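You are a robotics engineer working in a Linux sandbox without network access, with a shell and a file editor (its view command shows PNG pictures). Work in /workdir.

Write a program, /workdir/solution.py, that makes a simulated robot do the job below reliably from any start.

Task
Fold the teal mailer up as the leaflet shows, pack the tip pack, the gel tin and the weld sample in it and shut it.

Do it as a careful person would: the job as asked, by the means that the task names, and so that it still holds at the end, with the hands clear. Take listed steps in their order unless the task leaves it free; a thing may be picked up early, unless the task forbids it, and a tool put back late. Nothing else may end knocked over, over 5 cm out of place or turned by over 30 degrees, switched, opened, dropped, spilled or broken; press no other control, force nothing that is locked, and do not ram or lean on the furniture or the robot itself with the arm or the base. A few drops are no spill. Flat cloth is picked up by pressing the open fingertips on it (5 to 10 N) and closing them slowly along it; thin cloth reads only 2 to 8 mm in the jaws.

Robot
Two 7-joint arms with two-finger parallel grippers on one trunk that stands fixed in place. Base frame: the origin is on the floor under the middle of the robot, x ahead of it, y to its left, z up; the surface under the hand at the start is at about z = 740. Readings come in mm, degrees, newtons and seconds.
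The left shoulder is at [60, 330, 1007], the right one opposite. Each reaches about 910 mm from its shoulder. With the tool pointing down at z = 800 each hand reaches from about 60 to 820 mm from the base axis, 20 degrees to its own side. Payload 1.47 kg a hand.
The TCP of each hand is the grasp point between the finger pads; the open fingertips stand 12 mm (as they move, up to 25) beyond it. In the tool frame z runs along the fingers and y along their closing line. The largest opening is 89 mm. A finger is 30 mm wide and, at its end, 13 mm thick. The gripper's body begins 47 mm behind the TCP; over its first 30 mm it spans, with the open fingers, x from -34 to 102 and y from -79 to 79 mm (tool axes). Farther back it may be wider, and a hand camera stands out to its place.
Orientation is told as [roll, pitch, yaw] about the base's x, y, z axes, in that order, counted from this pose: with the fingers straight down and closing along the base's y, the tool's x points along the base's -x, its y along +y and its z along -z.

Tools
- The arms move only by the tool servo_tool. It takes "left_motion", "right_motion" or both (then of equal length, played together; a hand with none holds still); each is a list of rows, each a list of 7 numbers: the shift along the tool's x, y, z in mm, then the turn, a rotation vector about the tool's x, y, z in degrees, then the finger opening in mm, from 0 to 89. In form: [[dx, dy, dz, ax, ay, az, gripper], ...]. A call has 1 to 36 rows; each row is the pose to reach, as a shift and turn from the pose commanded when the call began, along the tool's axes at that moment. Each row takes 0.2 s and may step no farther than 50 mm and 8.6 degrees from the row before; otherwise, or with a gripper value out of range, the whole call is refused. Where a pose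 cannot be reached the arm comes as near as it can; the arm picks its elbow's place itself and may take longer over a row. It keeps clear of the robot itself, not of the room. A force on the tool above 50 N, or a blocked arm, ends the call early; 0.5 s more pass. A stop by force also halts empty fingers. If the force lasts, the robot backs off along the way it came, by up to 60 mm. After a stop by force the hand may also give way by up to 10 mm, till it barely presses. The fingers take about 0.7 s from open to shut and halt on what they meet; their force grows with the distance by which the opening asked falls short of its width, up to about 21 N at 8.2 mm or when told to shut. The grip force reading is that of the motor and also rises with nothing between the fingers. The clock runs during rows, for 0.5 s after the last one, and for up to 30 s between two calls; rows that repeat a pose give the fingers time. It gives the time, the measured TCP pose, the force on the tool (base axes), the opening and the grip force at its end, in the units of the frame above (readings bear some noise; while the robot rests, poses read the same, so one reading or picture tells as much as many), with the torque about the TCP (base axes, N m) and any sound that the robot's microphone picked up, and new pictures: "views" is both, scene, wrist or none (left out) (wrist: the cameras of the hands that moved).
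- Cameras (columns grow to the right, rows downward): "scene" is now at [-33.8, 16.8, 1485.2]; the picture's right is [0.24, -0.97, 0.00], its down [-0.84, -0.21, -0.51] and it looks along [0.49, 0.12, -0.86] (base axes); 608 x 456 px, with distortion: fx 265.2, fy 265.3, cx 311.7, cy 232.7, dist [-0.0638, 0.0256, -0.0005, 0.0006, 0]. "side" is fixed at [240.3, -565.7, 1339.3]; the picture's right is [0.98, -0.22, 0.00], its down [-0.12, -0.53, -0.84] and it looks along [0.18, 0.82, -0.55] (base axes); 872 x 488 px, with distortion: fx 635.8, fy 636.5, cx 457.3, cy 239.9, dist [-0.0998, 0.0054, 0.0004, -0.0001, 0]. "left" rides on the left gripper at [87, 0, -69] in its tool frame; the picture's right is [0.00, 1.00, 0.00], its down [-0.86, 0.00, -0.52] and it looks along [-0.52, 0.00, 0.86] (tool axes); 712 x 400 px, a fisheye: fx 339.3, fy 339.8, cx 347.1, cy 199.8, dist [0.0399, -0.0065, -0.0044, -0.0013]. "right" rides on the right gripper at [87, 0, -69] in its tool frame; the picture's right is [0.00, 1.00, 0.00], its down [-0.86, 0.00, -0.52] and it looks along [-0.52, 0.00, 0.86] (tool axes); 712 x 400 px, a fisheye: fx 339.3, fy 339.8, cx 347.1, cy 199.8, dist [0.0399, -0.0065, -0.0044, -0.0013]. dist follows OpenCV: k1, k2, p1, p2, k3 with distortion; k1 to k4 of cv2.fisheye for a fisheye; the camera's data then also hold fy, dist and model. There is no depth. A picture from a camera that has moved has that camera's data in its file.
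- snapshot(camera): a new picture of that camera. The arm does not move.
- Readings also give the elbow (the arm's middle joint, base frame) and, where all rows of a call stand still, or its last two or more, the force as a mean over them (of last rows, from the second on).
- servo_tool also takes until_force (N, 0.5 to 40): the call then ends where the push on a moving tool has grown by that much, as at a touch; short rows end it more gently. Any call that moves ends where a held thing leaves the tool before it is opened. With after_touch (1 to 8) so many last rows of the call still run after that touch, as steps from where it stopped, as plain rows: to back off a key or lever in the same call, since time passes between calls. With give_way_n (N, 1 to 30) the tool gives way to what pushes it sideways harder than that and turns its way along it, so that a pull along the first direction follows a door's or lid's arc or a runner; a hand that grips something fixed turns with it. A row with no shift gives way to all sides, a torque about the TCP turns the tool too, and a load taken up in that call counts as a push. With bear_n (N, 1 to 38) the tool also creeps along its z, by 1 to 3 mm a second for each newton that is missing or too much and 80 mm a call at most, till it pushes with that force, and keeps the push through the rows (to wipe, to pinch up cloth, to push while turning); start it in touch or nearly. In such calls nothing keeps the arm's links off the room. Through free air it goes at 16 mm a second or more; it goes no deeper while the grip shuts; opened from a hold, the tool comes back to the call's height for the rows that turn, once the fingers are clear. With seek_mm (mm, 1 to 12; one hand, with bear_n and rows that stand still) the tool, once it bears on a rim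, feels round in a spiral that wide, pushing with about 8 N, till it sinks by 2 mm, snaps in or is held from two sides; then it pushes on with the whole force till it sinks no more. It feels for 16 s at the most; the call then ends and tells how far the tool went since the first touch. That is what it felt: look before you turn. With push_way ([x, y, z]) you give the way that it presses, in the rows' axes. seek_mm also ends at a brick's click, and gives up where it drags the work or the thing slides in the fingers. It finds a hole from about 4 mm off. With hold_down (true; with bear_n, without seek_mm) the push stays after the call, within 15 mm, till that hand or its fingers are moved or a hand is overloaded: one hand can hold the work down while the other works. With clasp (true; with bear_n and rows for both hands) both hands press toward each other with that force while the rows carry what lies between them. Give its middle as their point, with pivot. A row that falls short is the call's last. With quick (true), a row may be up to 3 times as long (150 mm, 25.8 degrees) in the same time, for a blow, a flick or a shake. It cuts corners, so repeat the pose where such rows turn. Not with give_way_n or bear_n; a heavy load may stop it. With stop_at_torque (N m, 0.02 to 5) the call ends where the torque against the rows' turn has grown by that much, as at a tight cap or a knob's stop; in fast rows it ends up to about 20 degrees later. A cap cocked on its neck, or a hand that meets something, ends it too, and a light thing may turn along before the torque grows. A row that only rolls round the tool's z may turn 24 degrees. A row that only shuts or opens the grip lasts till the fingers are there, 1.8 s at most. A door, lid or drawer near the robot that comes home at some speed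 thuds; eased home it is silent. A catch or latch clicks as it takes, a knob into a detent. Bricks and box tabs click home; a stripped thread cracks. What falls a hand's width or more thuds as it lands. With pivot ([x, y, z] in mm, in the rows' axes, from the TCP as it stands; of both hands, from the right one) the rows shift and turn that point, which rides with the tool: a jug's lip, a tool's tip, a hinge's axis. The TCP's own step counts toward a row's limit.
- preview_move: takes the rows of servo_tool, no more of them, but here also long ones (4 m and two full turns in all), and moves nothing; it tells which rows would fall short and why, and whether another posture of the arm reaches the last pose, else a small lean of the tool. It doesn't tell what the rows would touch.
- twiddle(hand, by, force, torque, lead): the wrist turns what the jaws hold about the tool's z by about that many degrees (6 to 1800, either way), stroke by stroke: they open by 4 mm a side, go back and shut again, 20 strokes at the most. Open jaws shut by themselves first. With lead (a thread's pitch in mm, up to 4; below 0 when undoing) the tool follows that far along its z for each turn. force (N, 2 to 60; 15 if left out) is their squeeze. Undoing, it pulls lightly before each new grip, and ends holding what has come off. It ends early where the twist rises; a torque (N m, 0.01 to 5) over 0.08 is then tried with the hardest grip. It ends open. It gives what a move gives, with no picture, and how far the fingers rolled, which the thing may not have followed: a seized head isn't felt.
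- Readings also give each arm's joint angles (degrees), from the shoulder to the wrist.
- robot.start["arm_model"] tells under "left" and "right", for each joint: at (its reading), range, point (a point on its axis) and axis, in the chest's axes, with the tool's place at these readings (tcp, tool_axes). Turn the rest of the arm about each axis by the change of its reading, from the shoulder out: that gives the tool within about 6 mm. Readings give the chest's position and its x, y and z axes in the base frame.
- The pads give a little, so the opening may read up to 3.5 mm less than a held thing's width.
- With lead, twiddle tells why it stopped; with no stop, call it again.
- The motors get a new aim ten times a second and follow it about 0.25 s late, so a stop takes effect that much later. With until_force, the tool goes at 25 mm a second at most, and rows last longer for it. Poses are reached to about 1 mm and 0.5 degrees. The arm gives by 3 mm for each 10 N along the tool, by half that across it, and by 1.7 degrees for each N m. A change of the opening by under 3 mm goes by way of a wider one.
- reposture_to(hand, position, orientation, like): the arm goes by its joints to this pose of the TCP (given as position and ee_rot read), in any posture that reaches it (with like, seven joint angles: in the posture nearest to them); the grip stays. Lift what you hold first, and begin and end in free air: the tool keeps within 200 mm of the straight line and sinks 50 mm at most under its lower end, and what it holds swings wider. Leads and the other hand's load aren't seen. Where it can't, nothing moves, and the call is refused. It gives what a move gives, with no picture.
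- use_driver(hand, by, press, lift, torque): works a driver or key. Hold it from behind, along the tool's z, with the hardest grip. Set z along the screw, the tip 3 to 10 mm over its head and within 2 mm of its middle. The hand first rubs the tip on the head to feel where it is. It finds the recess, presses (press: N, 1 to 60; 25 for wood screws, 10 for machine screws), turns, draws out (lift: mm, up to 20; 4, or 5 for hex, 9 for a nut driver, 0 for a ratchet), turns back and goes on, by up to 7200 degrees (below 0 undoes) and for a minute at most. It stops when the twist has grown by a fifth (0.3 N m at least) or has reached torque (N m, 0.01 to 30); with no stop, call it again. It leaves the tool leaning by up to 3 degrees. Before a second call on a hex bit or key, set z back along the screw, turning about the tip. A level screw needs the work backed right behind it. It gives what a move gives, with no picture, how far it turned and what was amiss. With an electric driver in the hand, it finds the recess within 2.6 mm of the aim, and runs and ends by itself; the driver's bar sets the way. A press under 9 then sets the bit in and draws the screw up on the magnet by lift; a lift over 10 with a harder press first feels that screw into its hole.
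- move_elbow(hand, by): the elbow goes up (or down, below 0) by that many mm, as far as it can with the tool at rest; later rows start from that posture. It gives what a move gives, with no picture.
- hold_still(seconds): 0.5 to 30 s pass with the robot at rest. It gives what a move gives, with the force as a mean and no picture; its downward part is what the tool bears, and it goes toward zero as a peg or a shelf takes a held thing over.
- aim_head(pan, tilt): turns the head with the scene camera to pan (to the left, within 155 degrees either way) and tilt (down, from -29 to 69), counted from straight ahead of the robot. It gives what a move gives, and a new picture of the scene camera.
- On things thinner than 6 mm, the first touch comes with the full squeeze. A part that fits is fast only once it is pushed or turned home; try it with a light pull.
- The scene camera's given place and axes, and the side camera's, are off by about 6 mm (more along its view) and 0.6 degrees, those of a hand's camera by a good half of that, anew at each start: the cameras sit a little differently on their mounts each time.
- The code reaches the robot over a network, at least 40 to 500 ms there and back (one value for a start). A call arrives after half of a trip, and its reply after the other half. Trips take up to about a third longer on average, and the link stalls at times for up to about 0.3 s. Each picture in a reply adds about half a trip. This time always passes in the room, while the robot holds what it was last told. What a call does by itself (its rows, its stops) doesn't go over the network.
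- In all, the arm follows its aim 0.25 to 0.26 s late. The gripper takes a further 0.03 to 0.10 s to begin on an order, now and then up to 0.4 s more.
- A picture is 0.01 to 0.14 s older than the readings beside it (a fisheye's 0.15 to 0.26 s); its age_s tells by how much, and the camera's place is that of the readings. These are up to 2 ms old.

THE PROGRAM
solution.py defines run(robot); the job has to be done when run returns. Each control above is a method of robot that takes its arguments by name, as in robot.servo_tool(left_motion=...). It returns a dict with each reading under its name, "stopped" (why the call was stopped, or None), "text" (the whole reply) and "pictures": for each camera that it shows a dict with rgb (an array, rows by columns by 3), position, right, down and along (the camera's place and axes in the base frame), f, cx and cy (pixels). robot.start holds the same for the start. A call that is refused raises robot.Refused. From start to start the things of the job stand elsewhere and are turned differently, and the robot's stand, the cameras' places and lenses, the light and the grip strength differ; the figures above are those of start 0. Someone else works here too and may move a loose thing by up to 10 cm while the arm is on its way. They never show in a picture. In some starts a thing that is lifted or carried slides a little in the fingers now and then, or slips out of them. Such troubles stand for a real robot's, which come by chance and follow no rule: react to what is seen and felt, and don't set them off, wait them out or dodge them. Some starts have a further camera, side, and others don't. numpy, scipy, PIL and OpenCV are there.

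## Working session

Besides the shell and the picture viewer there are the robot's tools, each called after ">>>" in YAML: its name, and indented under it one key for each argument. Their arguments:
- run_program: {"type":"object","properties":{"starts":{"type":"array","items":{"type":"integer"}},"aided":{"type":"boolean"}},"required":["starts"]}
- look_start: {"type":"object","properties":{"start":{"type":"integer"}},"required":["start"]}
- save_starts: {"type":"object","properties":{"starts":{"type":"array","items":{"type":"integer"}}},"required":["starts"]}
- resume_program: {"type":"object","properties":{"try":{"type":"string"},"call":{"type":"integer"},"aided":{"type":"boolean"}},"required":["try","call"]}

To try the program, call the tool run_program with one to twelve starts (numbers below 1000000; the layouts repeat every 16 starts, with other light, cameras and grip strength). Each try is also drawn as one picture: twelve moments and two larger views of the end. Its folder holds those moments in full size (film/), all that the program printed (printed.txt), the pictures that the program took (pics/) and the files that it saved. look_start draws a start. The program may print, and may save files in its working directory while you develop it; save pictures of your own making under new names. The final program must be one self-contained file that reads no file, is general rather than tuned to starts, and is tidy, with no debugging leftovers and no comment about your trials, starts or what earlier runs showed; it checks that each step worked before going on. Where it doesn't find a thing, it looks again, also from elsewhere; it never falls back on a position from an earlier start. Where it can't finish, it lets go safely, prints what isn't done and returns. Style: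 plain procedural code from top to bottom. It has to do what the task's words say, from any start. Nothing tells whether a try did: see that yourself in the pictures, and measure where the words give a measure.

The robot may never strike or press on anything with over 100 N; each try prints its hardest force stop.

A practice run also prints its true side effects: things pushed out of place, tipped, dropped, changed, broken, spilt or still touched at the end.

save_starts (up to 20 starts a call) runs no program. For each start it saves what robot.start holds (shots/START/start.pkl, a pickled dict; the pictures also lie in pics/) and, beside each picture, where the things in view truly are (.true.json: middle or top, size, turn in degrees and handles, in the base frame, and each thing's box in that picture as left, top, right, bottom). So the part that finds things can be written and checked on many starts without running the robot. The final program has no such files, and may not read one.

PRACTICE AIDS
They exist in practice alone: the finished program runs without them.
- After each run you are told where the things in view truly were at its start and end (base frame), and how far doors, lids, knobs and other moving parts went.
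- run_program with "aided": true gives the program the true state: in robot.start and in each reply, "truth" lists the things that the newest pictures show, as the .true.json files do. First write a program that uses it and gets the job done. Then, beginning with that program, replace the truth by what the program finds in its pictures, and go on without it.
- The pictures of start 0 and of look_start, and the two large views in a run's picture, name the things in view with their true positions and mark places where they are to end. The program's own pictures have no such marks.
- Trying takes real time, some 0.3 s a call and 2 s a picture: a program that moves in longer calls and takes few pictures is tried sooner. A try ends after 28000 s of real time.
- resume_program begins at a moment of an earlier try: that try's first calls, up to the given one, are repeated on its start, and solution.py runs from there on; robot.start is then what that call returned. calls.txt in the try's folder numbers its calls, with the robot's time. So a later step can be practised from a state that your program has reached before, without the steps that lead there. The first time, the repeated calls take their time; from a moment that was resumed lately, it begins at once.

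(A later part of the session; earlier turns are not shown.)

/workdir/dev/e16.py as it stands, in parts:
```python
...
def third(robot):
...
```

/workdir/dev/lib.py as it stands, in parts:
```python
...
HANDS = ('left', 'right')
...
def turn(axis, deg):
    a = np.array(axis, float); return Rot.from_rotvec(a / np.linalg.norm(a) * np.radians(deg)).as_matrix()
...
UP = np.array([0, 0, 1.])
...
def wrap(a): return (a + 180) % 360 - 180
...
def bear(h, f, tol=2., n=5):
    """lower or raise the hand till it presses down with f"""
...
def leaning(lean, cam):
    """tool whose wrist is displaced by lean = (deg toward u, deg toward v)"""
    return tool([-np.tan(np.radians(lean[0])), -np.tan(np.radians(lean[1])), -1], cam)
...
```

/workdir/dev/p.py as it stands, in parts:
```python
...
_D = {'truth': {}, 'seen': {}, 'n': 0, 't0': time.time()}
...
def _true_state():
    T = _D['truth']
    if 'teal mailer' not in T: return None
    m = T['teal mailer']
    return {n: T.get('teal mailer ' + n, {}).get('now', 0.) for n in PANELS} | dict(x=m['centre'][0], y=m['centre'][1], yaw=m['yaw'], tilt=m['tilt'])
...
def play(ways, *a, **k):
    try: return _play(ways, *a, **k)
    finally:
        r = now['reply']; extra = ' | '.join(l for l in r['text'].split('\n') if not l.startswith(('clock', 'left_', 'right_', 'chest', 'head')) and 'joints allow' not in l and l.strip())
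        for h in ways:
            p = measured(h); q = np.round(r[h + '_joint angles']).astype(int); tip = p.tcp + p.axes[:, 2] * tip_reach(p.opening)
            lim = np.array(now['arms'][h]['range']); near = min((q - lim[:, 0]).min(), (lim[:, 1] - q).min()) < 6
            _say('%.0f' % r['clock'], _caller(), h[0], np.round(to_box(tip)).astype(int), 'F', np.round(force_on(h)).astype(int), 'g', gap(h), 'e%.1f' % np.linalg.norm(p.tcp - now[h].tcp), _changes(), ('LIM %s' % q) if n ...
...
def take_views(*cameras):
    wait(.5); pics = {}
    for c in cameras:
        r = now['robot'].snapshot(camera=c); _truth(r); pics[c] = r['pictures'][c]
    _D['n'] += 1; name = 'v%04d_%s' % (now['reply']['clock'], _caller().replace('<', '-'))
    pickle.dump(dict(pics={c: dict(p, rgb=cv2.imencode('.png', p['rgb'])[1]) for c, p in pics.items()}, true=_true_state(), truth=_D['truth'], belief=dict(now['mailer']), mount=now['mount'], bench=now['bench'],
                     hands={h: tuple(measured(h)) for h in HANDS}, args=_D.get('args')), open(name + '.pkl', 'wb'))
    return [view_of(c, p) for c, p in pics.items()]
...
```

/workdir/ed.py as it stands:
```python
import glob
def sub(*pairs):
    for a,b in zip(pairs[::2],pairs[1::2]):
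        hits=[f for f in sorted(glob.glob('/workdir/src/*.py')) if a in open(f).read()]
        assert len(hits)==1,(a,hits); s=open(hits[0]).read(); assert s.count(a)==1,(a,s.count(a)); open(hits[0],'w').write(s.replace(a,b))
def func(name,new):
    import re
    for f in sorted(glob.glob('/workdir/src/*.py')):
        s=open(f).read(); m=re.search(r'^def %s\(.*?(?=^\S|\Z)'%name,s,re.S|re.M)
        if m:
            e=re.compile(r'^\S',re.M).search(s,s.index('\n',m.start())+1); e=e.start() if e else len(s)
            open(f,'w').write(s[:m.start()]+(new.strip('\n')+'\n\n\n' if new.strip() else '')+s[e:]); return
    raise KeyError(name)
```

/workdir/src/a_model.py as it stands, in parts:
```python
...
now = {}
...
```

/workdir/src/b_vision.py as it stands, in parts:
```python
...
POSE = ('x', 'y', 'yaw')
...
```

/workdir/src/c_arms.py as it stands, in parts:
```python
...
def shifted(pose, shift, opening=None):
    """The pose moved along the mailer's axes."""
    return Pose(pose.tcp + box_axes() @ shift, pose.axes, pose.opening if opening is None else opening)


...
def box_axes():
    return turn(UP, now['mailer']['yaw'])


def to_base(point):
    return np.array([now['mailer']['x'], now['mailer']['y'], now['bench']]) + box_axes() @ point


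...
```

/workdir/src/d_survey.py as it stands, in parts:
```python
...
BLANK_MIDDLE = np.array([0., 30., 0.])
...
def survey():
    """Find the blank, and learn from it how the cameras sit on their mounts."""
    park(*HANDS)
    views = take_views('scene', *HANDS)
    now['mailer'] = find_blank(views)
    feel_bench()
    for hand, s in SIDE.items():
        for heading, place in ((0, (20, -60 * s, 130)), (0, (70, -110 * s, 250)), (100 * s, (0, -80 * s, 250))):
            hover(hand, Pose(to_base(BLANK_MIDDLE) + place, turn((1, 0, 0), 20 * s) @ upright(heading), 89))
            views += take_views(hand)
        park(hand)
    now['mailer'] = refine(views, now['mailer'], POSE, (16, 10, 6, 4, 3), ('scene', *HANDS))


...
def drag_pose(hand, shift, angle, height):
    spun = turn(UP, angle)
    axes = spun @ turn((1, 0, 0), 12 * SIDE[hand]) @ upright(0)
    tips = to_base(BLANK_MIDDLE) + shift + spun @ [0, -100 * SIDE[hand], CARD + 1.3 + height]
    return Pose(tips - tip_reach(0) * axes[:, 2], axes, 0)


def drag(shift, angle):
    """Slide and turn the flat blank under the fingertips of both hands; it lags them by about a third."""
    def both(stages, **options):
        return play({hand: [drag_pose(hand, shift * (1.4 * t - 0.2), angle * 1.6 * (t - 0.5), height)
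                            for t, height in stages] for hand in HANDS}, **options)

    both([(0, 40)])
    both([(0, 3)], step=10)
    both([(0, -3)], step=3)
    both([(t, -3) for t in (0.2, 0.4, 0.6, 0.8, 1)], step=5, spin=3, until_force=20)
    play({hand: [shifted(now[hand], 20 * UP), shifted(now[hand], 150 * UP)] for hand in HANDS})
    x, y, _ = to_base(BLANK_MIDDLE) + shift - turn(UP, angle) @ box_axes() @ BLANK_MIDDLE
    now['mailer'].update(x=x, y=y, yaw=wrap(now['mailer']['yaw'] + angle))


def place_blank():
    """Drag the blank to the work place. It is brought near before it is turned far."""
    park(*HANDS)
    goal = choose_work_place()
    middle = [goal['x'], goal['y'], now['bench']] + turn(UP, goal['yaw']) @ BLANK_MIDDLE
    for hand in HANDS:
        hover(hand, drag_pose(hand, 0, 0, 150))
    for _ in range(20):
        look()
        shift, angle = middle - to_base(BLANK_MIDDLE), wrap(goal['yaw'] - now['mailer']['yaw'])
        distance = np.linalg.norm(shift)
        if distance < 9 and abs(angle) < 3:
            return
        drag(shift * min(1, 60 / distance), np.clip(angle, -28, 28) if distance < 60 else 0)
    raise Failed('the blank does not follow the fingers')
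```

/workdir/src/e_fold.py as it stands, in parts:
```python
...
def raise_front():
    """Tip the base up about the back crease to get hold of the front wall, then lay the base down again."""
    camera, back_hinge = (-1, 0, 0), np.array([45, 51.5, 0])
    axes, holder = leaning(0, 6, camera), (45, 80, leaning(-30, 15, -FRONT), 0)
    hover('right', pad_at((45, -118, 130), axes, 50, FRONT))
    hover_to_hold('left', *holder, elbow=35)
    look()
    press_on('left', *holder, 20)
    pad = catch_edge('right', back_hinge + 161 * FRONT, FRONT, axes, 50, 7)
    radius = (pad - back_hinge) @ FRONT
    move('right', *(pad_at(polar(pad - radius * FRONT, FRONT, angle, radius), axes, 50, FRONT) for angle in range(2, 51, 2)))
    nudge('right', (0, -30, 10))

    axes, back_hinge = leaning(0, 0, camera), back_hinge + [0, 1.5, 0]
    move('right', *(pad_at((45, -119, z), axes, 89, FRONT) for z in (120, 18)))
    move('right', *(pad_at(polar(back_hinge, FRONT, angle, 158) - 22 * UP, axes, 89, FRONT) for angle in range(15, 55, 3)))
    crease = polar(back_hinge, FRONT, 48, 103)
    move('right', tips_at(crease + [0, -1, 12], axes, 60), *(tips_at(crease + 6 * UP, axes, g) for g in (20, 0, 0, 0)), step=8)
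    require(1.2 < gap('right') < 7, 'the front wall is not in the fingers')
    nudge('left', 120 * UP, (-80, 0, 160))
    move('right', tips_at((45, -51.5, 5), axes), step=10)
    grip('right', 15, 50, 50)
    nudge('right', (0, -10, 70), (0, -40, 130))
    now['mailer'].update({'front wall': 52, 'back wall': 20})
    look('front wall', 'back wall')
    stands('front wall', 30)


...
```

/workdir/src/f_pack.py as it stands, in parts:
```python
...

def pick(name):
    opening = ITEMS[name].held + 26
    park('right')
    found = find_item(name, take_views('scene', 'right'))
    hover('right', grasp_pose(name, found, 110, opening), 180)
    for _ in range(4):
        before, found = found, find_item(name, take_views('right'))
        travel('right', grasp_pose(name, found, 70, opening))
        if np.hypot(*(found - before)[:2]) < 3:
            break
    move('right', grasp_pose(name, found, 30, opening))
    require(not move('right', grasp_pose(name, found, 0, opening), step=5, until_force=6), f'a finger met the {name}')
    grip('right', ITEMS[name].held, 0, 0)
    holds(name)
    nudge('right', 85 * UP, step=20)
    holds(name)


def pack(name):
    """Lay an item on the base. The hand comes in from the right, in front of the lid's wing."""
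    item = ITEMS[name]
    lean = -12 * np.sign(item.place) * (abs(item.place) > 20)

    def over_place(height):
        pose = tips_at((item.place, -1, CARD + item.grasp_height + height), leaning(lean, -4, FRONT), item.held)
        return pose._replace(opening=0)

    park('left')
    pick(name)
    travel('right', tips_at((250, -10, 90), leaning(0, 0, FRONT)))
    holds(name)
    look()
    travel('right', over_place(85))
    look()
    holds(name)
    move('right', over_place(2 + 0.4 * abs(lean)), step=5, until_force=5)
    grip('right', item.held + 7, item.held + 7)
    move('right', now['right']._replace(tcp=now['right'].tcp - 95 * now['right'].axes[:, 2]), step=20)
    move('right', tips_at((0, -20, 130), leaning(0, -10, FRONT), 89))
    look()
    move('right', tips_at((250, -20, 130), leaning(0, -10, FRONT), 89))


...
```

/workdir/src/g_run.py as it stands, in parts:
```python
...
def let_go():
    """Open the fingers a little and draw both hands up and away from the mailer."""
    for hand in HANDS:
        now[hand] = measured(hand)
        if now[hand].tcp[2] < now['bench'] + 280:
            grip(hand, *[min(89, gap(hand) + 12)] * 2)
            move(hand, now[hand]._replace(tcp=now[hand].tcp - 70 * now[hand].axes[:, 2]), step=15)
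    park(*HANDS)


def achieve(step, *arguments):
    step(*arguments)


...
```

```bash
cd /workdir && for s in 32 33 34 39; do echo == $s; tail -7 runs/055_start$s/log.txt | cut -c1-330; done; grep -h GOAL runs/055*/log.txt; grep -n "def raise_front\|def s_front\|def front" -A32 dev/s1.py | head -70
```

```text
== 32
153 press_on<raise_front l [45 80 13] F [0 0 0] g 0.0 e1.0   
154 press_on<raise_front l [44 80  8] F [-1 -2  9] g 0.0 e2.4   
155 bear<press_on l [45 80  7] F [-1 -6 16] g 0.0 e4.7   
156 bear<press_on l [45 80  6] F [-2 -6 20] g 0.0 e6.1   
158 catch_edge<raise_front r [ 41 -96  47] F [1 0 0] g 49.5 e5.8   
160 catch_edge<raise_front r [ 44 -93   6] F [1 0 3] g 49.5 e0.0   stopped in row 10 (right hand): the force on the tool changed by as much as was asked; the commanded pose now lies on the row's line, as far along as the tool got
PRINT Not done: something lies beside the edge.
== 33
249 drag<place_blank r [102  24   4] F [0 4 6] g 0.3 e5.1   
251 drag<place_blank l [-97  17 150] F [0 0 0] g 0.0 e1.5   
251 drag<place_blank r [103  20 150] F [-1  0  0] g 0.3 e1.6   
== checkpoint place_blank 254.7 real 529 err [0. 0. 0.] {}
257 hover<hover r [ 99  44 263] F [ 1  0 -1] g 50.6 e4.7   
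260 travel<hover r [ 51 -75 265] F [0 0 0] g 50.6 e0.0   right hand out of reach, approached as far as the arm can: row 10 (row 10: the arm would meet the other arm; short by 5.0 mm and 2.0 degrees)
PRINT Not done: the right hand cannot reach its place.
== 34
147 drag<place_blank l [-85  -5   4] F [ 1 -2  2] g 0.3 e3.1   
147 drag<place_blank r [106  55   4] F [1 0 0] g 0.0 e3.4   
148 drag<place_blank l [-85  -5   3] F [ 2 -6 22] g 0.3 e2.7   
148 drag<place_blank r [106  55   3] F [ 4 -2 12] g 0.0 e2.9   
149 drag<place_blank l [-88  -3   5] F [-1  0  3] g 0.3 e0.0 x:358, y:186  stops so far: 1, the hardest at 50 N | stopped in row 3 (left hand): the force on the tool passed its limit at 50 N (the readings are from after the stop); the commanded pose is now the measured one
149 drag<place_blank r [104  57   4] F [0 0 2] g 0.0 e0.0   stops so far: 1, the hardest at 50 N | stopped in row 3 (left hand): the force on the tool passed its limit at 50 N (the readings are from after the stop); the commanded pose is now the measured one
PRINT Not done: stopped in row 3 (left hand): the force on the tool passed its limit at 50 N (the readings are from after the stop); the commanded pose is now the measured one.
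== 39
340 press_on<raise_front l [45 77 14] F [ 0 -1  1] g 0.1 e3.4   
341 press_on<raise_front l [44 78  8] F [-1 -3  7] g 0.1 e3.8   
342 bear<press_on l [44 78  7] F [-2 -6 15] g 0.1 e6.2   
344 bear<press_on l [44 78  7] F [ 0 -6 19] g 0.1 e7.6   
345 catch_edge<raise_front r [ 48 -94  48] F [0 0 0] g 50.3 e3.0   
349 catch_edge<raise_front r [ 46 -94   7] F [0 0 1] g 50.3 e0.0   stopped in row 10 (right hand): the force on the tool changed by as much as was asked; the commanded pose now lies on the row's line, as far along as the tool got
PRINT Not done: something lies beside the edge.
GOAL {'x': 380, 'y': 245, 'yaw': -107}
GOAL {'x': 380, 'y': 245, 'yaw': -107}
GOAL {'x': 385, 'y': 235, 'yaw': -108}
GOAL {'x': 425, 'y': 250, 'yaw': -104}
GOAL {'x': 415, 'y': 205, 'yaw': -111}
GOAL {'x': 425, 'y': 245, 'yaw': -105}
GOAL {'x': 385, 'y': 270, 'yaw': -102}
GOAL {'x': 420, 'y': 260, 'yaw': -103}
52:def front(robot):
53-    h = 'right'; u0 = S['u0']; h0 = (u0, -51.5, 1.3)
54-    Rh = leaning((-30, 20), (0, 1, 0))
55-    travel('left', at((u0, 36, 150), Rh, 0)); posture('left', out=35)
56-    hold('left', (u0, 36), Rh)
57-    move(right=[(None, None, 40)] * 2 + [(S[h][0] + UP * 65, None, 40)])
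58-    R = leaning((0, -20), (-1, 0, 0)); A = corner(R, -FRONT)
59-    move(right=[at((u0, -110, 70), R, 0, A), at((u0, -110, 30), R, 0, A), at((u0, -110, 30), R, 0, A)])
60-    move(right=[at(face(h0, FRONT, th, 46), R, 0, A) for th in np.arange(50, 151, 10.)]); log('pushed', h)
61-    watch(robot, 'held', 1, 10)
62-    move(right=[at(face(h0, FRONT, th, 46), R, 0, A) for th in np.arange(150, 59, -10.)]); log('free', h)
63-    move(right=shift(h, (0, -10, 80)))
64-    hold('right', (185, 0), leaning((10, 0), (1, 0, 0)), 50, 25, over=130)
65-    lift('left', 150)
66-def back(robot):
67-    h = 'left'; n = -FRONT; u = 30; h0 = (u, 51.5, 1.3)
68-    lean = lambda th: leaning((-10, np.interp(th, [30, 90], [0, 25])), (-1, 0, 0))
69-    R = lean(0); A = corner(R, FRONT)
70-    travel(h, at((u, 262, 130), R, 0, A), 200); move(left=at((u, 262, 45), R, 0, A)); log('behind', h)
71-    way = [at(sweep(h0, n, th, 205, 180) - UP * max(0, 60 - th) / 4, lean(th), 0, A) for th in np.arange(20, 66, 5.)]
72-    way += [at(face(h0, n, th, np.interp(th, [70, 100], [178, 160])), lean(th), 0, A) for th in np.arange(70, 131, 5.)]
73-    move(left=way); log('up', h); watch(robot, 'held', 1, 2); R = lean(90)
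74-    move(left=[at(face(h0, n, th, 160), R, 0, A) for th in (120, 110, 105)]); log('eased', h)
75-    move(left=at(face(h0, n, 103, 85), R, 0, A), step=20); log('slid', h)
76-    move(left=[at(face(h0, n, th, 85), R, 0, A) for th in np.arange(105, 141, 5.)]); log('over', h)
77-    move(left=[at(face(h0, n, th, d), R, 0, A) for th, d in ((141, 70), (143, 55), (148, 50), (150, 50))]); log('pushed', h)
78-    watch(robot, 'held', 1, 10)
79-    move(left=[at(face(h0, n, th, d), R, 0, A) for th, d in ((140, 50), (130, 50), (120, 55), (110, 55), (100, 55), (90, 55), (80, 55), (70, 65))]); log('free', h)
80-    move(left=shift(h, (0, 40, 180))); lift('right', 100); angles('back', ('right', 'left')); frame()
81-def side_of(h): return 1 if h == 'right' else -1
82-def other(h): return 'left' if h == 'right' else 'right'
83-
84-def facing(h): return (-.36, -1, 0) if h == 'left' else (0, -1, 0)
```

```bash
cd /workdir && sed -n 1,51p dev/s1.py | cut -c1-260; grep -n "def raise_side\|def curl" -A16 dev/s*.py | cut -c1-260 | head -40
```

```text
FRONT = np.array([0, -1., 0])
def pad(R, g, n):
    """tool offset of the pad edge of the finger on the n side"""
    return np.array([0, np.sign(R[:, 1] @ S['M'] @ np.array(n, float)) * g / 2, 0])
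def polar(h0, n, th, r):
    a = np.radians(th); return np.array(h0, float) + r * (np.cos(a) * np.array(n, float) + np.sin(a) * UP)
def edge_lift(h, h0, n, L, cam, top, F=7., g=50, over=150):
    n = np.array(n, float); R = across(n, -6, cam)[0]; A = pad(R, g, n); e = polar(h0, n, 0, L + 5)
    travel(h, at(e + UP * 50, R, g, A), over); move(**{h: at(e + UP * 4, R, g, A)}, step=20); settle(h)
    move(**{h: shift(h, (0, 0, -4))}, step=2); bear(h, 3, 1.2); st('table', h, A)
    for i in range(10):
        f = force(h) @ n
        if f > F: break
        move(**{h: shift(h, -n * (8 if i == 0 else np.clip((F + 1.5 - f) / 1.5, 2, 4)))}, step=2); st('in', h, A)
    c = S['M'].T @ (S[h][0] + R @ (A + [0, 0, tipoff(g)]) - S['O']); r = (c - h0) @ n; c0 = c - n * r
    move(**{h: [at(polar(c0, n, th, r), R, g, A) for th in np.arange(2, top + 1, 2.)]}); st('arc', h, A); print(ang())
    move(**{h: shift(h, n * 30 + UP * 10)}); log('free', h)
def first(robot):
    frame(); S['u0'] = u0 = 45
    travel('right', ([400, -200, 1000], rot_of([0, 0, -90]), 50))
    Rh = leaning((-30, 15), (0, 1, 0))
    travel('left', at((u0, 80, 150), Rh, 0)); posture('left', out=35)
    hold('left', (u0, 80), Rh)
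    edge_lift('right', np.array([u0, 51.5, 0]), FRONT, 161, (-1, 0, 0), 50)
    S['O'] = S['O'] + S['M'] @ [0, 1.5, 0]
def second(robot):
    h = 'right'; g = 89; u0 = S['u0']; R = across(FRONT, 0, (-1, 0, 0))[0]; A = pad(R, g, FRONT); h0 = (u0, 51.5, 0)
    move(right=[at((u0, -120, 120), R, g, A), at((u0, -120, 18), R, g, A)])
    move(right=[at(polar(h0, FRONT, th, 158) - UP * 22, R, g, A) for th in np.arange(15, 55, 3.)]); log('arc', h)
    c = polar(h0, FRONT, 48, 103)
    move(right=[at(c + [0, -1, 12], R, 60), at(c + [0, 0, 6], R, 20)] + [at(c + [0, 0, 6], R, 0)] * 3, step=8); log('grasp', h)
    lift('left', 120); move(left=shift('left', (-200, 0, 100))); log('let', h)
def carry(robot):
    h = 'right'; u0 = S['u0']
    move(right=at((u0, -51.5, 5), S[h][1], 0), step=10); lift(h, 35)
    S['O'] = np.array([360, 240, 740.]); S['M'] = turn(UP, -90); R = across(FRONT, 0, (-1, 0, 0))[0]
    move(right=at((u0, -51.5, 40), R, 0), step=15, astep=4); log('carried', h)
    move(right=at((u0, -51.5, 5), R, 0), step=10); log('down', h); snap('right'); frame()
def sweep(h0, n, th, L, d):
    """where the pad's lower edge is when it has pushed the panel to th"""
    if th < 90: return polar(h0, n, th, L) + np.array(n) * 1.4 - UP * (L - d) * np.sin(np.radians(th))
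    return polar(h0, n, th, d) + polar((0, 0, 0), n, th - 90, 1.4)
def watch(robot, tag, n=1, dt=1):
    for i in range(n): note(robot.hold_still(seconds=dt)); print(tag, S['r']['clock'], ang())

def corner(R, n):
    """tool offset of the closed fingertips' corner that leads along n"""
    d = R.T @ S['M'] @ np.array(n, float)
    return np.array([0, 9 * np.sign(d[1]), 0]) if abs(d[1]) > abs(d[0]) else np.array([15 * np.sign(d[0]), 0, 0])
def face(h0, n, th, d): return polar(h0, n, th, d) + polar((0, 0, 0), n, th - 90, 1.4)
```

```bash
cd /workdir && python3 - <<'E'
from ed import *
sub("axes, holder = leaning(0, 6, camera)","axes, holder = leaning(0, -6, camera)")
sub("""    step(*arguments)
""","""    park(*HANDS)
    step(*arguments)
""")
sub("""    park(*HANDS)
    views = take_views('scene', *HANDS)""","""    views = take_views('scene', *HANDS)""")
sub("""    park(*HANDS)
    goal = choose""","""    goal = choose""")
sub("    park('left')\n    pick(name)","    pick(name)")
sub("    park('right')\n    found","    found")
func('drag','''
def drag(shift, angle):
    """Slide and turn the flat blank under the fingertips of both hands; it lags them by about a third."""
    def at(hand, t, height):
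        return drag_pose(hand, shift * (1.4 * t - 0.2), angle * 1.6 * (t - 0.5), height)

    play({hand: [at(hand, 0, 40)] for hand in HANDS})
    play({hand: [at(hand, 0, 3)] for hand in HANDS}, step=10)
    play({hand: [at(hand, 0, 0)] for hand in HANDS}, step=3)
    for hand in HANDS:
        bear(hand, 10, 2.5)
    heights = {hand: (now[hand].tcp - at(hand, 0, 0).tcp)[2] for hand in HANDS}
    play({hand: [at(hand, t, heights[hand]) for t in (0.2, 0.4, 0.6, 0.8, 1)] for hand in HANDS}, 5, 3, until_force=20)
    play({hand: [shifted(now[hand], 20 * UP), shifted(now[hand], 150 * UP)] for hand in HANDS})
    x, y, _ = to_base(BLANK_MIDDLE) + shift - turn(UP, angle) @ box_axes() @ BLANK_MIDDLE
    now['mailer'].update(x=x, y=y, yaw=wrap(now['mailer']['yaw'] + angle))
''')
E
grep -n "def across" -A4 dev/lib.py | cut -c1-200
cat > dev/aid.py <<'E'
def look(*folds):
    _D['args'] = folds; take_views(*HANDS); t = _true_state()
    now['mailer'].update({k: float(t[k]) for k in POSE + folds})
def find_item(name, views):
    t = _D['truth'][name]; return np.array([*t['centre'][:2], t['yaw']], float)
_park = park
def park(*hands):
    _park(*hands)
    if len(hands) == 2: take_views('scene', *HANDS)
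E
./mk p.py aid.py
```

```text
133:def across(n, phi, cam):
134-    """fingers closing along n, leaning by phi so that the finger on the n side rises"""
135-    a = np.radians(phi); n = np.array(n, float)
136-    return tool(n * np.sin(a) - UP * np.cos(a), cam), n * np.cos(a) + UP * np.sin(a), n * np.sin(a) - UP * np.cos(a)
137-def pinch_pose(h0, n, L, phi, cam, sink, slack, d=4.):
```

>>> run_program:
  starts: [32,34,35]
  aided: true

```text
start 32: the program ran to its end; ended at 263 s after 168 calls; force stops 0; side effects: none; picture: runs/056_start32/film.png
truly, at the start (base frame, mm): teal mailer middle [403.0, 233.0, 741.0], turned -86.0 degrees; tip pack middle [325.0, -50.0, 748.0], turned 165.0 degrees; teal mailer inside top [407.0, 234.0, 743.0], turned -86.0 degrees; gel tin middle [529.0, 3.0, 749.0], turned -124.0 degrees; weld sample middle [588.0, -79.0, 749.0], turned 147.0 degrees; teal mailer front wall middle [323.0, 228.0, 741.0], turned to 0.0 degrees (shut 90.0, open 0.0); teal mailer right inner wall middle [416.0, 48.0, 741.0], turned to -0.0 degrees (shut 90.0, open 0.0); teal mailer left outer wall middle [394.0, 356.0, 741.0], turned to -0.0 degrees (shut 90.0, open 0.0); teal mailer left front ear middle [316.0, 340.0, 741.0], turned to -0.0 degrees (shut 90.0, open 0.0); teal mailer back wall middle [483.0, 239.0, 741.0], turned to -0.0 degrees (shut 90.0, open 0.0); teal mailer left wall top middle [392.0, 388.0, 741.0], turned to -0.0 degrees (shut 90.0, open 0.0); teal mailer left back ear middle [474.0, 351.0, 741.0], turned to 0.0 degrees (shut 90.0, open 0.0); teal mailer right wall top middle [414.0, 79.0, 741.0], turned to -0.0 degrees (shut 90.0, open 0.0); teal mailer left inner wall middle [389.0,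 419.0, 741.0], turned to -0.0 degrees (shut 90.0, open 0.0); teal mailer right front ear middle [332.0, 116.0, 741.0], turned to -0.0 degrees (shut 90.0, open 0.0); teal mailer right outer wall middle [412.0, 111.0, 741.0], turned to -0.0 degrees (shut 90.0, open 0.0)
truly, at the end (base frame, mm): teal mailer middle [398.0, 241.0, 759.0], turned -106.0 degrees; tip pack middle [325.0, -50.0, 748.0], turned 165.0 degrees; teal mailer inside top [402.0, 240.0, 759.0], turned -106.0 degrees; gel tin middle [529.0, 3.0, 749.0], turned -124.0 degrees; weld sample middle [588.0, -79.0, 749.0], turned 147.0 degrees; teal mailer back wall middle [473.0, 220.0, 742.0], turned to 19.0 degrees (shut 90.0, open 0.0); teal mailer right back ear middle [440.0, 112.0, 742.0], turned to 0.2 degrees (shut 90.0, open 0.0); teal mailer right outer wall middle [364.0, 123.0, 759.0], turned to 0.2 degrees (shut 90.0, open 0.0); teal mailer front wall middle [338.0, 258.0, 801.0], turned to 42.3 degrees (shut 90.0, open 0.0); teal mailer right front ear middle [308.0, 150.0, 800.0], turned to 0.0 degrees (shut 90.0, open 0.0); teal mailer lid middle [549.0, 198.0, 742.0], turned to -0.1 degrees (shut 90.0, open 0.0); teal mailer right wall top middle [355.0, 92.0, 759.0], turned to 0.1 degrees (shut 90.0, open 0.0); teal mailer right lid wing middle [520.0, 99.0, 742.0], turned to 0.4 degrees (shut 90.0, open 0.0); teal mailer left back ear middle [502.0, 328.0, 742.0], turned to 0.1 degrees (shut 90.0, open 0.0); teal mailer right inner wall middle [347.0, 62.0, 759.0], turned to -0.0 degrees (shut 90.0, open 0.0); teal mailer left outer wall middle [432.0, 359.0, 759.0], turned to 0.1 degrees (shut 90.0, open 0.0)
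truly, parts that move: teal mailer front wall turns from 90 (shut) to 0 (open) degrees: 0 at the start, 0 to 86.4 on the way, 42.3 at the end; teal mailer right inner wall turns from 90 (shut) to 0 (open) degrees: -0 at the start, -0 to -0 on the way, -0 at the end; teal mailer left outer wall turns from 90 (shut) to 0 (open) degrees: -0 at the start, -0 to 0.4 on the way, 0.1 at the end; teal mailer left front ear turns from 90 (shut) to 0 (open) degrees: -0 at the start, -0 to -0 on the way, 0 at the end; teal mailer back wall turns from 90 (shut) to 0 (open) degrees: -0 at the start, -0 to 50.2 on the way, 19 at the end; teal mailer left wall top turns from 90 (shut) to 0 (open) degrees: -0 at the start, -0 to 0.1 on the way, 0.1 at the end; teal mailer left back ear turns from 90 (shut) to 0 (open) degrees: 0 at the start, 0 to 0.1 on the way, 0.1 at the end; teal mailer right wall top turns from 90 (shut) to 0 (open) degrees: -0 at the start, -0 to 0.1 on the way, 0.1 at the end
Not done: the left hand cannot reach its place.

start 34: the program ran to its end; ended at 133 s after 94 calls; force stops 1, the hardest at 50 N; side effects: sample box is still touched; sample box right back ear is still touched; sample box right side is still touched; sample box left side is still touched; picture: runs/056_start34/film.png
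truly, at the start (base frame, mm): teal mailer middle [339.0, 164.0, 741.0], turned -103.0 degrees; tip pack middle [440.0, -152.0, 748.0], turned 7.0 degrees; teal mailer inside top [343.0, 163.0, 743.0], turned -103.0 degrees; gel tin middle [531.0, -38.0, 749.0], turned 91.0 degrees; weld sample middle [264.0, -149.0, 749.0], turned 100.0 degrees; teal mailer left back ear middle [441.0, 256.0, 741.0], turned to 0.0 degrees (shut 90.0, open 0.0); teal mailer left lid wing middle [518.0, 229.0, 741.0], turned to 0.0 degrees (shut 90.0, open 0.0); teal mailer left wall top middle [373.0, 315.0, 741.0], turned to -0.0 degrees (shut 90.0, open 0.0); teal mailer left inner wall middle [380.0, 345.0, 741.0], turned to -0.0 degrees (shut 90.0, open 0.0); teal mailer left outer wall middle [366.0, 283.0, 741.0], turned to -0.0 degrees (shut 90.0, open 0.0); teal mailer lid middle [495.0, 129.0, 741.0], turned to -0.0 degrees (shut 90.0, open 0.0); teal mailer back wall middle [418.0, 146.0, 741.0], turned to -0.0 degrees (shut 90.0, open 0.0); teal mailer tuck flap middle [568.0, 112.0, 741.0], turned to -0.0 degrees (shut 90.0, open 0.0); teal mailer left front ear middle [287.0, 291.0, 741.0], turned to -0.0 degrees (shut 90.0, open 0.0); leaflet middle [762.0, 166.0, 873.0], turned -93.0 degrees; teal mailer right inner wall middle [298.0, -18.0, 741.0], turned to -0.0 degrees (shut 90.0, open 0.0)
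truly, at the end (base frame, mm): teal mailer middle [344.0, 171.0, 741.0], turned -103.0 degrees; tip pack middle [440.0, -152.0, 748.0], turned 7.0 degrees; teal mailer inside top [348.0, 170.0, 743.0], turned -103.0 degrees; gel tin middle [531.0, -38.0, 749.0], turned 91.0 degrees; weld sample middle [264.0, -149.0, 749.0], turned 100.0 degrees; teal mailer right back ear middle [397.0, 44.0, 742.0], turned to -0.0 degrees (shut 90.0, open 0.0); teal mailer left outer wall middle [372.0, 290.0, 742.0], turned to 0.0 degrees (shut 90.0, open 0.0); teal mailer right outer wall middle [317.0, 51.0, 741.0], turned to -0.0 degrees (shut 90.0, open 0.0); teal mailer right wall top middle [310.0, 20.0, 742.0], turned to 0.2 degrees (shut 90.0, open 0.0); teal mailer left wall top middle [379.0, 322.0, 742.0], turned to 0.0 degrees (shut 90.0, open 0.0); teal mailer left back ear middle [447.0, 263.0, 742.0], turned to 0.1 degrees (shut 90.0, open 0.0); teal mailer right inner wall middle [303.0, -11.0, 742.0], turned to 0.0 degrees (shut 90.0, open 0.0); teal mailer left front ear middle [292.0, 298.0, 742.0], turned to 0.0 degrees (shut 90.0, open 0.0); teal mailer left inner wall middle [386.0, 352.0, 742.0], turned to 0.0 degrees (shut 90.0, open 0.0); teal mailer right lid wing middle [477.0, 35.0, 742.0], turned to 0.0 degrees (shut 90.0, open 0.0); teal mailer back wall middle [423.0, 153.0, 742.0], turned to 0.0 degrees (shut 90.0, open 0.0)
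truly, parts that move: teal mailer left back ear turns from 90 (shut) to 0 (open) degrees: 0 at the start, 0 to 0.1 on the way, 0.1 at the end; teal mailer left lid wing turns from 90 (shut) to 0 (open) degrees: 0 at the start, 0 to 0 on the way, -0 at the end; teal mailer left wall top turns from 90 (shut) to 0 (open) degrees: -0 at the start, -0 to -0 on the way, 0 at the end; teal mailer left inner wall turns from 90 (shut) to 0 (open) degrees: -0 at the start, -0 to -0 on the way, 0 at the end; teal mailer left outer wall turns from 90 (shut) to 0 (open) degrees: -0 at the start, -0 to -0 on the way, 0 at the end; teal mailer lid turns from 90 (shut) to 0 (open) degrees: -0 at the start, -0 to -0 on the way, -0 at the end; teal mailer back wall turns from 90 (shut) to 0 (open) degrees: -0 at the start, -0 to -0 on the way, 0 at the end; teal mailer tuck flap turns from 90 (shut) to 0 (open) degrees: -0 at the start, -0 to -0 on the way, -0 at the end
Not done: stopped in row 3 (left hand): the force on the tool passed its limit at 50 N (the readings are from after the stop); the commanded pose is now the measured one.

start 35: the program ran to its end; ended at 349 s after 238 calls; force stops 1, the hardest at 50 N; side effects: sample box is still touched; sample box front is still touched; picture: runs/056_start35/film.png
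truly, at the start (base frame, mm): teal mailer middle [418.0, 141.0, 741.0], turned -127.0 degrees; tip pack middle [567.0, -114.0, 748.0], turned -78.0 degrees; teal mailer inside top [422.0, 139.0, 743.0], turned -127.0 degrees; gel tin middle [341.0, -183.0, 749.0], turned 98.0 degrees; weld sample middle [468.0, -142.0, 749.0], turned -24.0 degrees; teal mailer front wall middle [355.0, 190.0, 741.0], turned to 0.0 degrees (shut 90.0, open 0.0); teal mailer back wall middle [483.0, 92.0, 741.0], turned to -0.0 degrees (shut 90.0, open 0.0); teal mailer left outer wall middle [493.0, 239.0, 741.0], turned to -0.0 degrees (shut 90.0, open 0.0); teal mailer left back ear middle [550.0, 183.0, 741.0], turned to 0.0 degrees (shut 90.0, open 0.0); teal mailer left front ear middle [424.0, 279.0, 741.0], turned to -0.0 degrees (shut 90.0, open 0.0); teal mailer left wall top middle [513.0, 264.0, 741.0], turned to -0.0 degrees (shut 90.0, open 0.0); teal mailer right outer wall middle [344.0, 44.0, 741.0], turned to -0.0 degrees (shut 90.0, open 0.0); teal mailer right back ear middle [413.0, 4.0, 741.0], turned to 0.0 degrees (shut 90.0, open 0.0); teal mailer right front ear middle [287.0, 100.0, 741.0], turned to -0.0 degrees (shut 90.0, open 0.0); teal mailer lid middle [545.0, 45.0, 741.0], turned to -0.0 degrees (shut 90.0, open 0.0); teal mailer left inner wall middle [532.0, 289.0, 741.0], turned to -0.0 degrees (shut 90.0, open 0.0)
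truly, at the end (base frame, mm): teal mailer middle [445.0, 246.0, 741.0], turned -102.0 degrees; tip pack middle [567.0, -114.0, 748.0], turned -78.0 degrees; teal mailer inside top [449.0, 245.0, 743.0], turned -102.0 degrees; gel tin middle [341.0, -183.0, 749.0], turned 98.0 degrees; weld sample middle [468.0, -142.0, 749.0], turned -24.0 degrees; teal mailer front wall middle [412.0, 253.0, 764.0], turned to 129.4 degrees (shut 90.0, open 0.0); teal mailer back wall middle [523.0, 230.0, 750.0], turned to 17.5 degrees (shut 90.0, open 0.0); teal mailer right front ear middle [389.0, 143.0, 763.0], turned to -1.1 degrees (shut 90.0, open 0.0); teal mailer right back ear middle [499.0, 120.0, 750.0], turned to 0.2 degrees (shut 90.0, open 0.0); teal mailer right outer wall middle [420.0, 126.0, 742.0], turned to 0.7 degrees (shut 90.0, open 0.0); teal mailer lid middle [596.0, 215.0, 774.0], turned to -0.2 degrees (shut 90.0, open 0.0); teal mailer right wall top middle [414.0, 94.0, 742.0], turned to 0.0 degrees (shut 90.0, open 0.0); teal mailer right lid wing middle [576.0, 114.0, 774.0], turned to 0.4 degrees (shut 90.0, open 0.0); teal mailer left back ear middle [544.0, 340.0, 750.0], turned to 0.1 degrees (shut 90.0, open 0.0); teal mailer left front ear middle [434.0, 363.0, 763.0], turned to -0.9 degrees (shut 90.0, open 0.0); teal mailer right inner wall middle [408.0, 63.0, 743.0], turned to -0.0 degrees (shut 90.0, open 0.0)
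truly, parts that move: teal mailer front wall turns from 90 (shut) to 0 (open) degrees: 0 at the start, 0 to 130.1 on the way, 129.4 at the end; teal mailer back wall turns from 90 (shut) to 0 (open) degrees: -0 at the start, -0 to 50 on the way, 17.5 at the end; teal mailer left outer wall turns from 90 (shut) to 0 (open) degrees: -0 at the start, -0 to 0.6 on the way, 0.1 at the end; teal mailer left back ear turns from 90 (shut) to 0 (open) degrees: 0 at the start, 0 to 0.1 on the way, 0.1 at the end; teal mailer left front ear turns from 90 (shut) to 0 (open) degrees: -0 at the start, -0.9 to 0.1 on the way, -0.9 at the end; teal mailer left wall top turns from 90 (shut) to 0 (open) degrees: -0 at the start, -0 to -0 on the way, 0 at the end; teal mailer right outer wall turns from 90 (shut) to 0 (open) degrees: -0 at the start, -0 to 1.3 on the way, 0.7 at the end; teal mailer right back ear turns from 90 (shut) to 0 (open) degrees: 0 at the start, -0.1 to 0.2 on the way, 0.2 at the end
Not done: stopped in row 12 (left hand): the force on the tool passed its limit at 50 N (the readings are from after the stop); the commanded pose is now the measured one.
```

```bash
cd /workdir && echo 32; sed -n '/checkpoint place_blank/,$p' runs/056_start32/log.txt | grep -v "posture\|hover<" | cut -c1-250 | sed 's/the force on the tool//'; echo 34; tail -14 runs/056_start34/log.txt | cut -c1-120;  echo 35; sed -n '/checkpoint raise_front/,$p' runs/056_start35/log.txt | cut -c1-200
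```

```text
32
== checkpoint place_blank 150.4 real 335 err [0. 0. 0.] {}
157 travel<hover l [-210  -44  328] F [0 0 0] g 88.3 e0.8   
163 travel<hover r [420 148 328] F [ 1 -1  0] g 89.0 e0.9   
173 travel<hover r [ 47 -94 133] F [1 1 0] g 49.9 e2.6   
180 travel<hover l [ 46  79 150] F [0 0 0] g 0.2 e1.0   
183 press_on<raise_front l [44 80 79] F [-1  0  0] g 0.2 e1.7   
186 press_on<raise_front l [46 81 13] F [0 0 0] g 0.2 e1.4   
187 press_on<raise_front l [46 81  8] F [-1 -3  9] g 0.2 e2.6   
188 bear<press_on l [46 81  7] F [ 0 -3 17] g 0.2 e4.8   
189 catch_edge<raise_front r [ 46 -94  52] F [0 1 0] g 49.9 e1.4   
192 catch_edge<raise_front r [ 46 -94   7] F [0 0 0] g 49.9 e1.4   
193 settle<catch_edge r [ 45 -92   6] F [0 0 0] g 49.9 e0.8   
194 settle<catch_edge r [ 45 -92   8] F [-1 -1  0] g 49.9 e1.2   
194 settle<catch_edge r [ 46 -93   6] F [0 0 0] g 49.9 e1.6   
195 catch_edge<raise_front r [ 45 -92   4] F [0 0 1] g 49.9 e2.2   
196 bear<catch_edge r [ 45 -93   4] F [0 1 2] g 49.9 e2.7   
198 catch_edge<raise_front r [ 44 -88   3] F [ 0 -2  5] g 50.1 e4.6   
199 catch_edge<raise_front r [ 45 -85   4] F [ 0 -3  4] g 50.1 e4.7   
200 catch_edge<raise_front r [ 45 -84   3] F [-1 -3  5] g 50.1 e5.4   
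200 catch_edge<raise_front r [ 45 -83   3] F [-1 -5  4] g 50.9 e6.2   
202 catch_edge<raise_front r [ 45 -82   3] F [ 0 -7  4] g 51.2 e7.1   
202 catch_edge<raise_front r [ 45 -82   3] F [ 0 -8  3] g 51.2 e8.4   
208 raise_front<achieve r [ 44 -29 119] F [ 1 -8  7] g 51.7 e9.7 front wall:8, back wall:42, x:398, y:241, tilt:43  
209 raise_front<achieve r [ 45 -52 123] F [0 0 0] g 49.8 e2.9 front wall:0, back wall:10, x:385, y:245, tilt:10  
210 raise_front<achieve r [ 44 -76  18] F [-1  0  0] g 88.9 e2.1   
214 raise_front<achieve r [ 44   1 108] F [ 0 -3  3] g 88.9 e3.9 front wall:6, back wall:50, right outer wall:1, x:402, y:240, tilt:51  
216 raise_front<achieve r [ 46 -13  81] F [-1  3 -1] g 3.4 e3.1 front wall:40, back wall:47, lid:2, tilt:49  
218 raise_front<achieve l [-35  82 160] F [ 0 -1  0] g 0.2 e3.2 back wall:45, x:398  
221 raise_front<achieve r [ 46 -52   6] F [1 1 2] g 3.2 e1.4 front wall:86, back wall:20, lid:0, x:381, y:246, tilt:2  
222 raise_front<achieve r [ 46 -54   7] F [0 0 1] g 50.1 e2.1 front wall:42, back wall:19, x:395, y:242  
224 raise_front<achieve r [ 41 -90 134] F [ 0  0 -1] g 50.1 e5.0 x:398, tilt:19  
== checkpoint raise_front 226.6 real 519 err [0. 0. 0.] {}
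233 travel<hover l [-211  -59  329] F [0 0 0] g 88.6 e0.4   
241 travel<hover r [423 123 328] F [0 0 0] g 88.8 e0.8   
250 travel<hover r [  44 -124  120] F [0 0 0] g 0.0 e1.2   
257 travel<hover l [ 46  39 152] F [0 1 0] g 0.0 e3.3   
261 press_on<fold_front l [45 38 79] F [ 0  0 -1] g 0.0 e1.6   
263 press_on<fold_front l [45 38 52] F [ 0 -1 -1] g 0.0 e0.0   left hand out of reach, approached as far as the arm can: row 6 (row 6: the arm would meet the other arm; short by 4.0 mm and 0.0 degrees)
PRINT Not done: the left hand cannot reach its place.
34
126 drag<place_blank l [-86   3  43] F [0 0 0] g 0.0 e1.2   
126 drag<place_blank r [109  48  43] F [ 0  0 -1] g 0.0 e1.0   
127 drag<place_blank l [-86   5   7] F [0 0 0] g 0.0 e1.6   
127 drag<place_blank r [108  48   6] F [0 0 1] g 0.0 e0.7   
128 drag<place_blank l [-86   3   4] F [-1  0  0] g 0.0 e0.2   
128 drag<place_blank r [108  48   4] F [0 0 2] g 0.0 e0.8   
129 bear<drag l [-86   4   4] F [ 0 -2  7] g 0.0 e3.0   
130 bear<drag l [-86   4   4] F [ 0 -4 11] g 0.0 e3.6   
130 bear<drag r [108  48   4] F [ 0 -1  5] g 0.0 e1.8   
131 bear<drag r [108  48   3] F [ 4 -2 15] g 0.0 e5.1   
132 bear<drag r [108  48   3] F [ 3 -1 11] g 0.0 e3.5   
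133 drag<place_blank l [-90   6   5] F [-1  0  2] g 0.0 e0.0 x:344, y:171  stops so far: 1, the hardest at 50 N | stoppe
133 drag<place_blank r [106  50   4] F [0 1 2] g 0.0 e0.0   stops so far: 1, the hardest at 50 N | stopped in row 3 (lef
PRINT Not done: stopped in row 3 (left hand): the force on the tool passed its limit at 50 N (the readings are from afte
35
== checkpoint raise_front 303.3 real 715 err [0. 0. 0.] {}
305 hover<hover l [-42  72 277] F [ 0 -1  0] g 88.8 e4.5   
310 travel<hover l [-198  -85  329] F [ 1 -1  1] g 88.8 e0.8   
  posture left [ 18 -26 -30 120 -13  84  82]
312 hover<hover r [  41 -107  282] F [-1 -1  0] g 88.7 e4.0   
317 travel<hover r [445  64 329] F [0 0 0] g 88.7 e1.0   
  posture right [-114   28  146  120  -16   84  126]
321 hover<hover r [445  64 316] F [0 1 0] g 0.0 e1.1   
327 travel<hover r [  46 -125  120] F [0 0 0] g 0.0 e1.6   
  posture right [ 45  37  38  89 -46  68  21]
329 hover<hover l [-198  -85  315] F [0 1 0] g 0.0 e0.7   
334 travel<hover l [ 42  37 150] F [0 0 0] g 0.0 e3.6   
  posture left [ 37  17 -38 110  33  85 -31]
337 press_on<fold_front l [44 38 80] F [0 1 0] g 0.0 e2.4   
341 press_on<fold_front l [44 36 15] F [-1 -1  0] g 0.0 e0.7   
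342 press_on<fold_front l [44 36  9] F [ 0 -1  7] g 0.0 e3.2   
343 bear<press_on l [44 36  8] F [ 0 -4 15] g 0.0 e6.1   
344 bear<press_on l [44 36  8] F [ 0 -9 25] g 0.0 e9.4   
346 fold_front<achieve r [  46 -126   24] F [0 1 0] g 0.0 e2.0   
349 fold_front<achieve r [ 43 -27  28] F [ 2 -1  3] g 0.0 e0.0 front wall:130, x:445, y:246, yaw:-102  stops so far: 1, the hardest at 50 N | stopped in row 12 (left hand): the force on the tool passe
PRINT Not done: stopped in row 12 (left hand): the force on the tool passed its limit at 50 N (the readings are from after the stop); the commanded pose is now the measured one.
```

```bash
cd /workdir && grep -n "x:\|tilt" runs/056_start35/log.txt | tail -8 | cut -c1-170; tail -3 runs/056_start35/calls.txt | cut -c1-300; ls runs/056_start35/film | tail -5; cat vv.py
```

```text
179:284 raise_front<achieve r [ 43 -27 118] F [  4 -10   8] g 51.8 e9.0 front wall:9, back wall:42, right outer wall:1, x:444, y:247, tilt:43  
180:285 raise_front<achieve r [ 45 -48 124] F [0 1 0] g 49.8 e1.8 front wall:0, back wall:10, x:430, y:250, tilt:10  
182:290 raise_front<achieve r [ 45   1 107] F [ 0 -3  2] g 88.8 e3.3 front wall:5, back wall:50, x:449, y:246, tilt:50  
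183:292 raise_front<achieve r [ 46 -14  82] F [-2  2  0] g 3.1 e2.6 front wall:42, back wall:47, x:446, tilt:47  
184:294 raise_front<achieve l [-35  82 156] F [ 0  0 -1] g 0.0 e3.0 front wall:43, back wall:43, x:443  
185:297 raise_front<achieve r [ 47 -54   5] F [0 1 2] g 2.6 e3.2 front wall:90, back wall:20, x:422, y:252, tilt:0  
186:299 raise_front<achieve r [ 47 -54   7] F [0 1 0] g 49.9 e3.0 front wall:44, back wall:18, x:438, y:248  
207:349 fold_front<achieve r [ 43 -27  28] F [ 2 -1  3] g 0.0 e0.0 front wall:130, x:445, y:246, yaw:-102  stops so far: 1, the hardest at 50 N | stopped in row 12 (left 
235 344.0 s servo_tool
236 345.5 s servo_tool
237 348.8 s servo_tool
07_162s.png
08_205s.png
09_251s.png
10_300s.png
11_349s.png
import pickle,glob,time,sys,os
exec(''.join(open(f).read() for f in sorted(glob.glob('/workdir/src/*.py'))))
np.set_printoptions(precision=1,suppress=True,linewidth=200)
def loadv(f,mount=None):
    d=pickle.load(open(f,'rb')); now['bench']=d['bench']; now['mount']=mount or d['mount']; now['mailer']=dict(d['belief'])
    for h in HANDS: now[h]=Pose(*d['hands'][h])
    d['views']=[view_of(c,dict(p,rgb=cv2.imdecode(p['rgb'],1))) for c,p in d['pics'].items()]; return d
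def rundir(r,s): return glob.glob('/workdir/runs/%03d_start%d'%(r,s))[0]
def cp(r,s,name): return pickle.load(open(rundir(r,s)+'/cp_%s.pkl'%name,'rb'))
def draw(view,state,k=1.):
    im=cv2.resize(view['rgb'][:,:,::-1],None,fx=k,fy=k,interpolation=cv2.INTER_CUBIC); px=seen_edges(view,folded_edges(state))[0]; hit=edge_hits([view],state)
    for p,h in zip(px,hit):
        if abs(p).max()<900: cv2.circle(im,tuple(int(x) for x in (p+.5)*k),1,(0,255,255) if h>.3 else (255,0,255),-1)
    return im
def grid(ims,cols,out='/workdir/tmp/a.png'):
    ims=[cv2.cvtColor(i,cv2.COLOR_GRAY2BGR) if i.ndim==2 else i for i in ims]
    h=max(i.shape[0] for i in ims); w=max(i.shape[1] for i in ims); ims=[cv2.copyMakeBorder(i,0,h-i.shape[0],0,w-i.shape[1],0) for i in ims]
    while len(ims)%cols: ims.append(ims[0]*0)
    cv2.imwrite(out,np.vstack([np.hstack(ims[i:i+cols]) for i in range(0,len(ims),cols)]))
def label(im,t): im=np.ascontiguousarray(im); cv2.putText(im,str(t),(4,14),0,.45,(255,255,0),1); return im
def mapim(a): return np.ascontiguousarray(np.swapaxes(a,0,1)[::-1,::-1])
```

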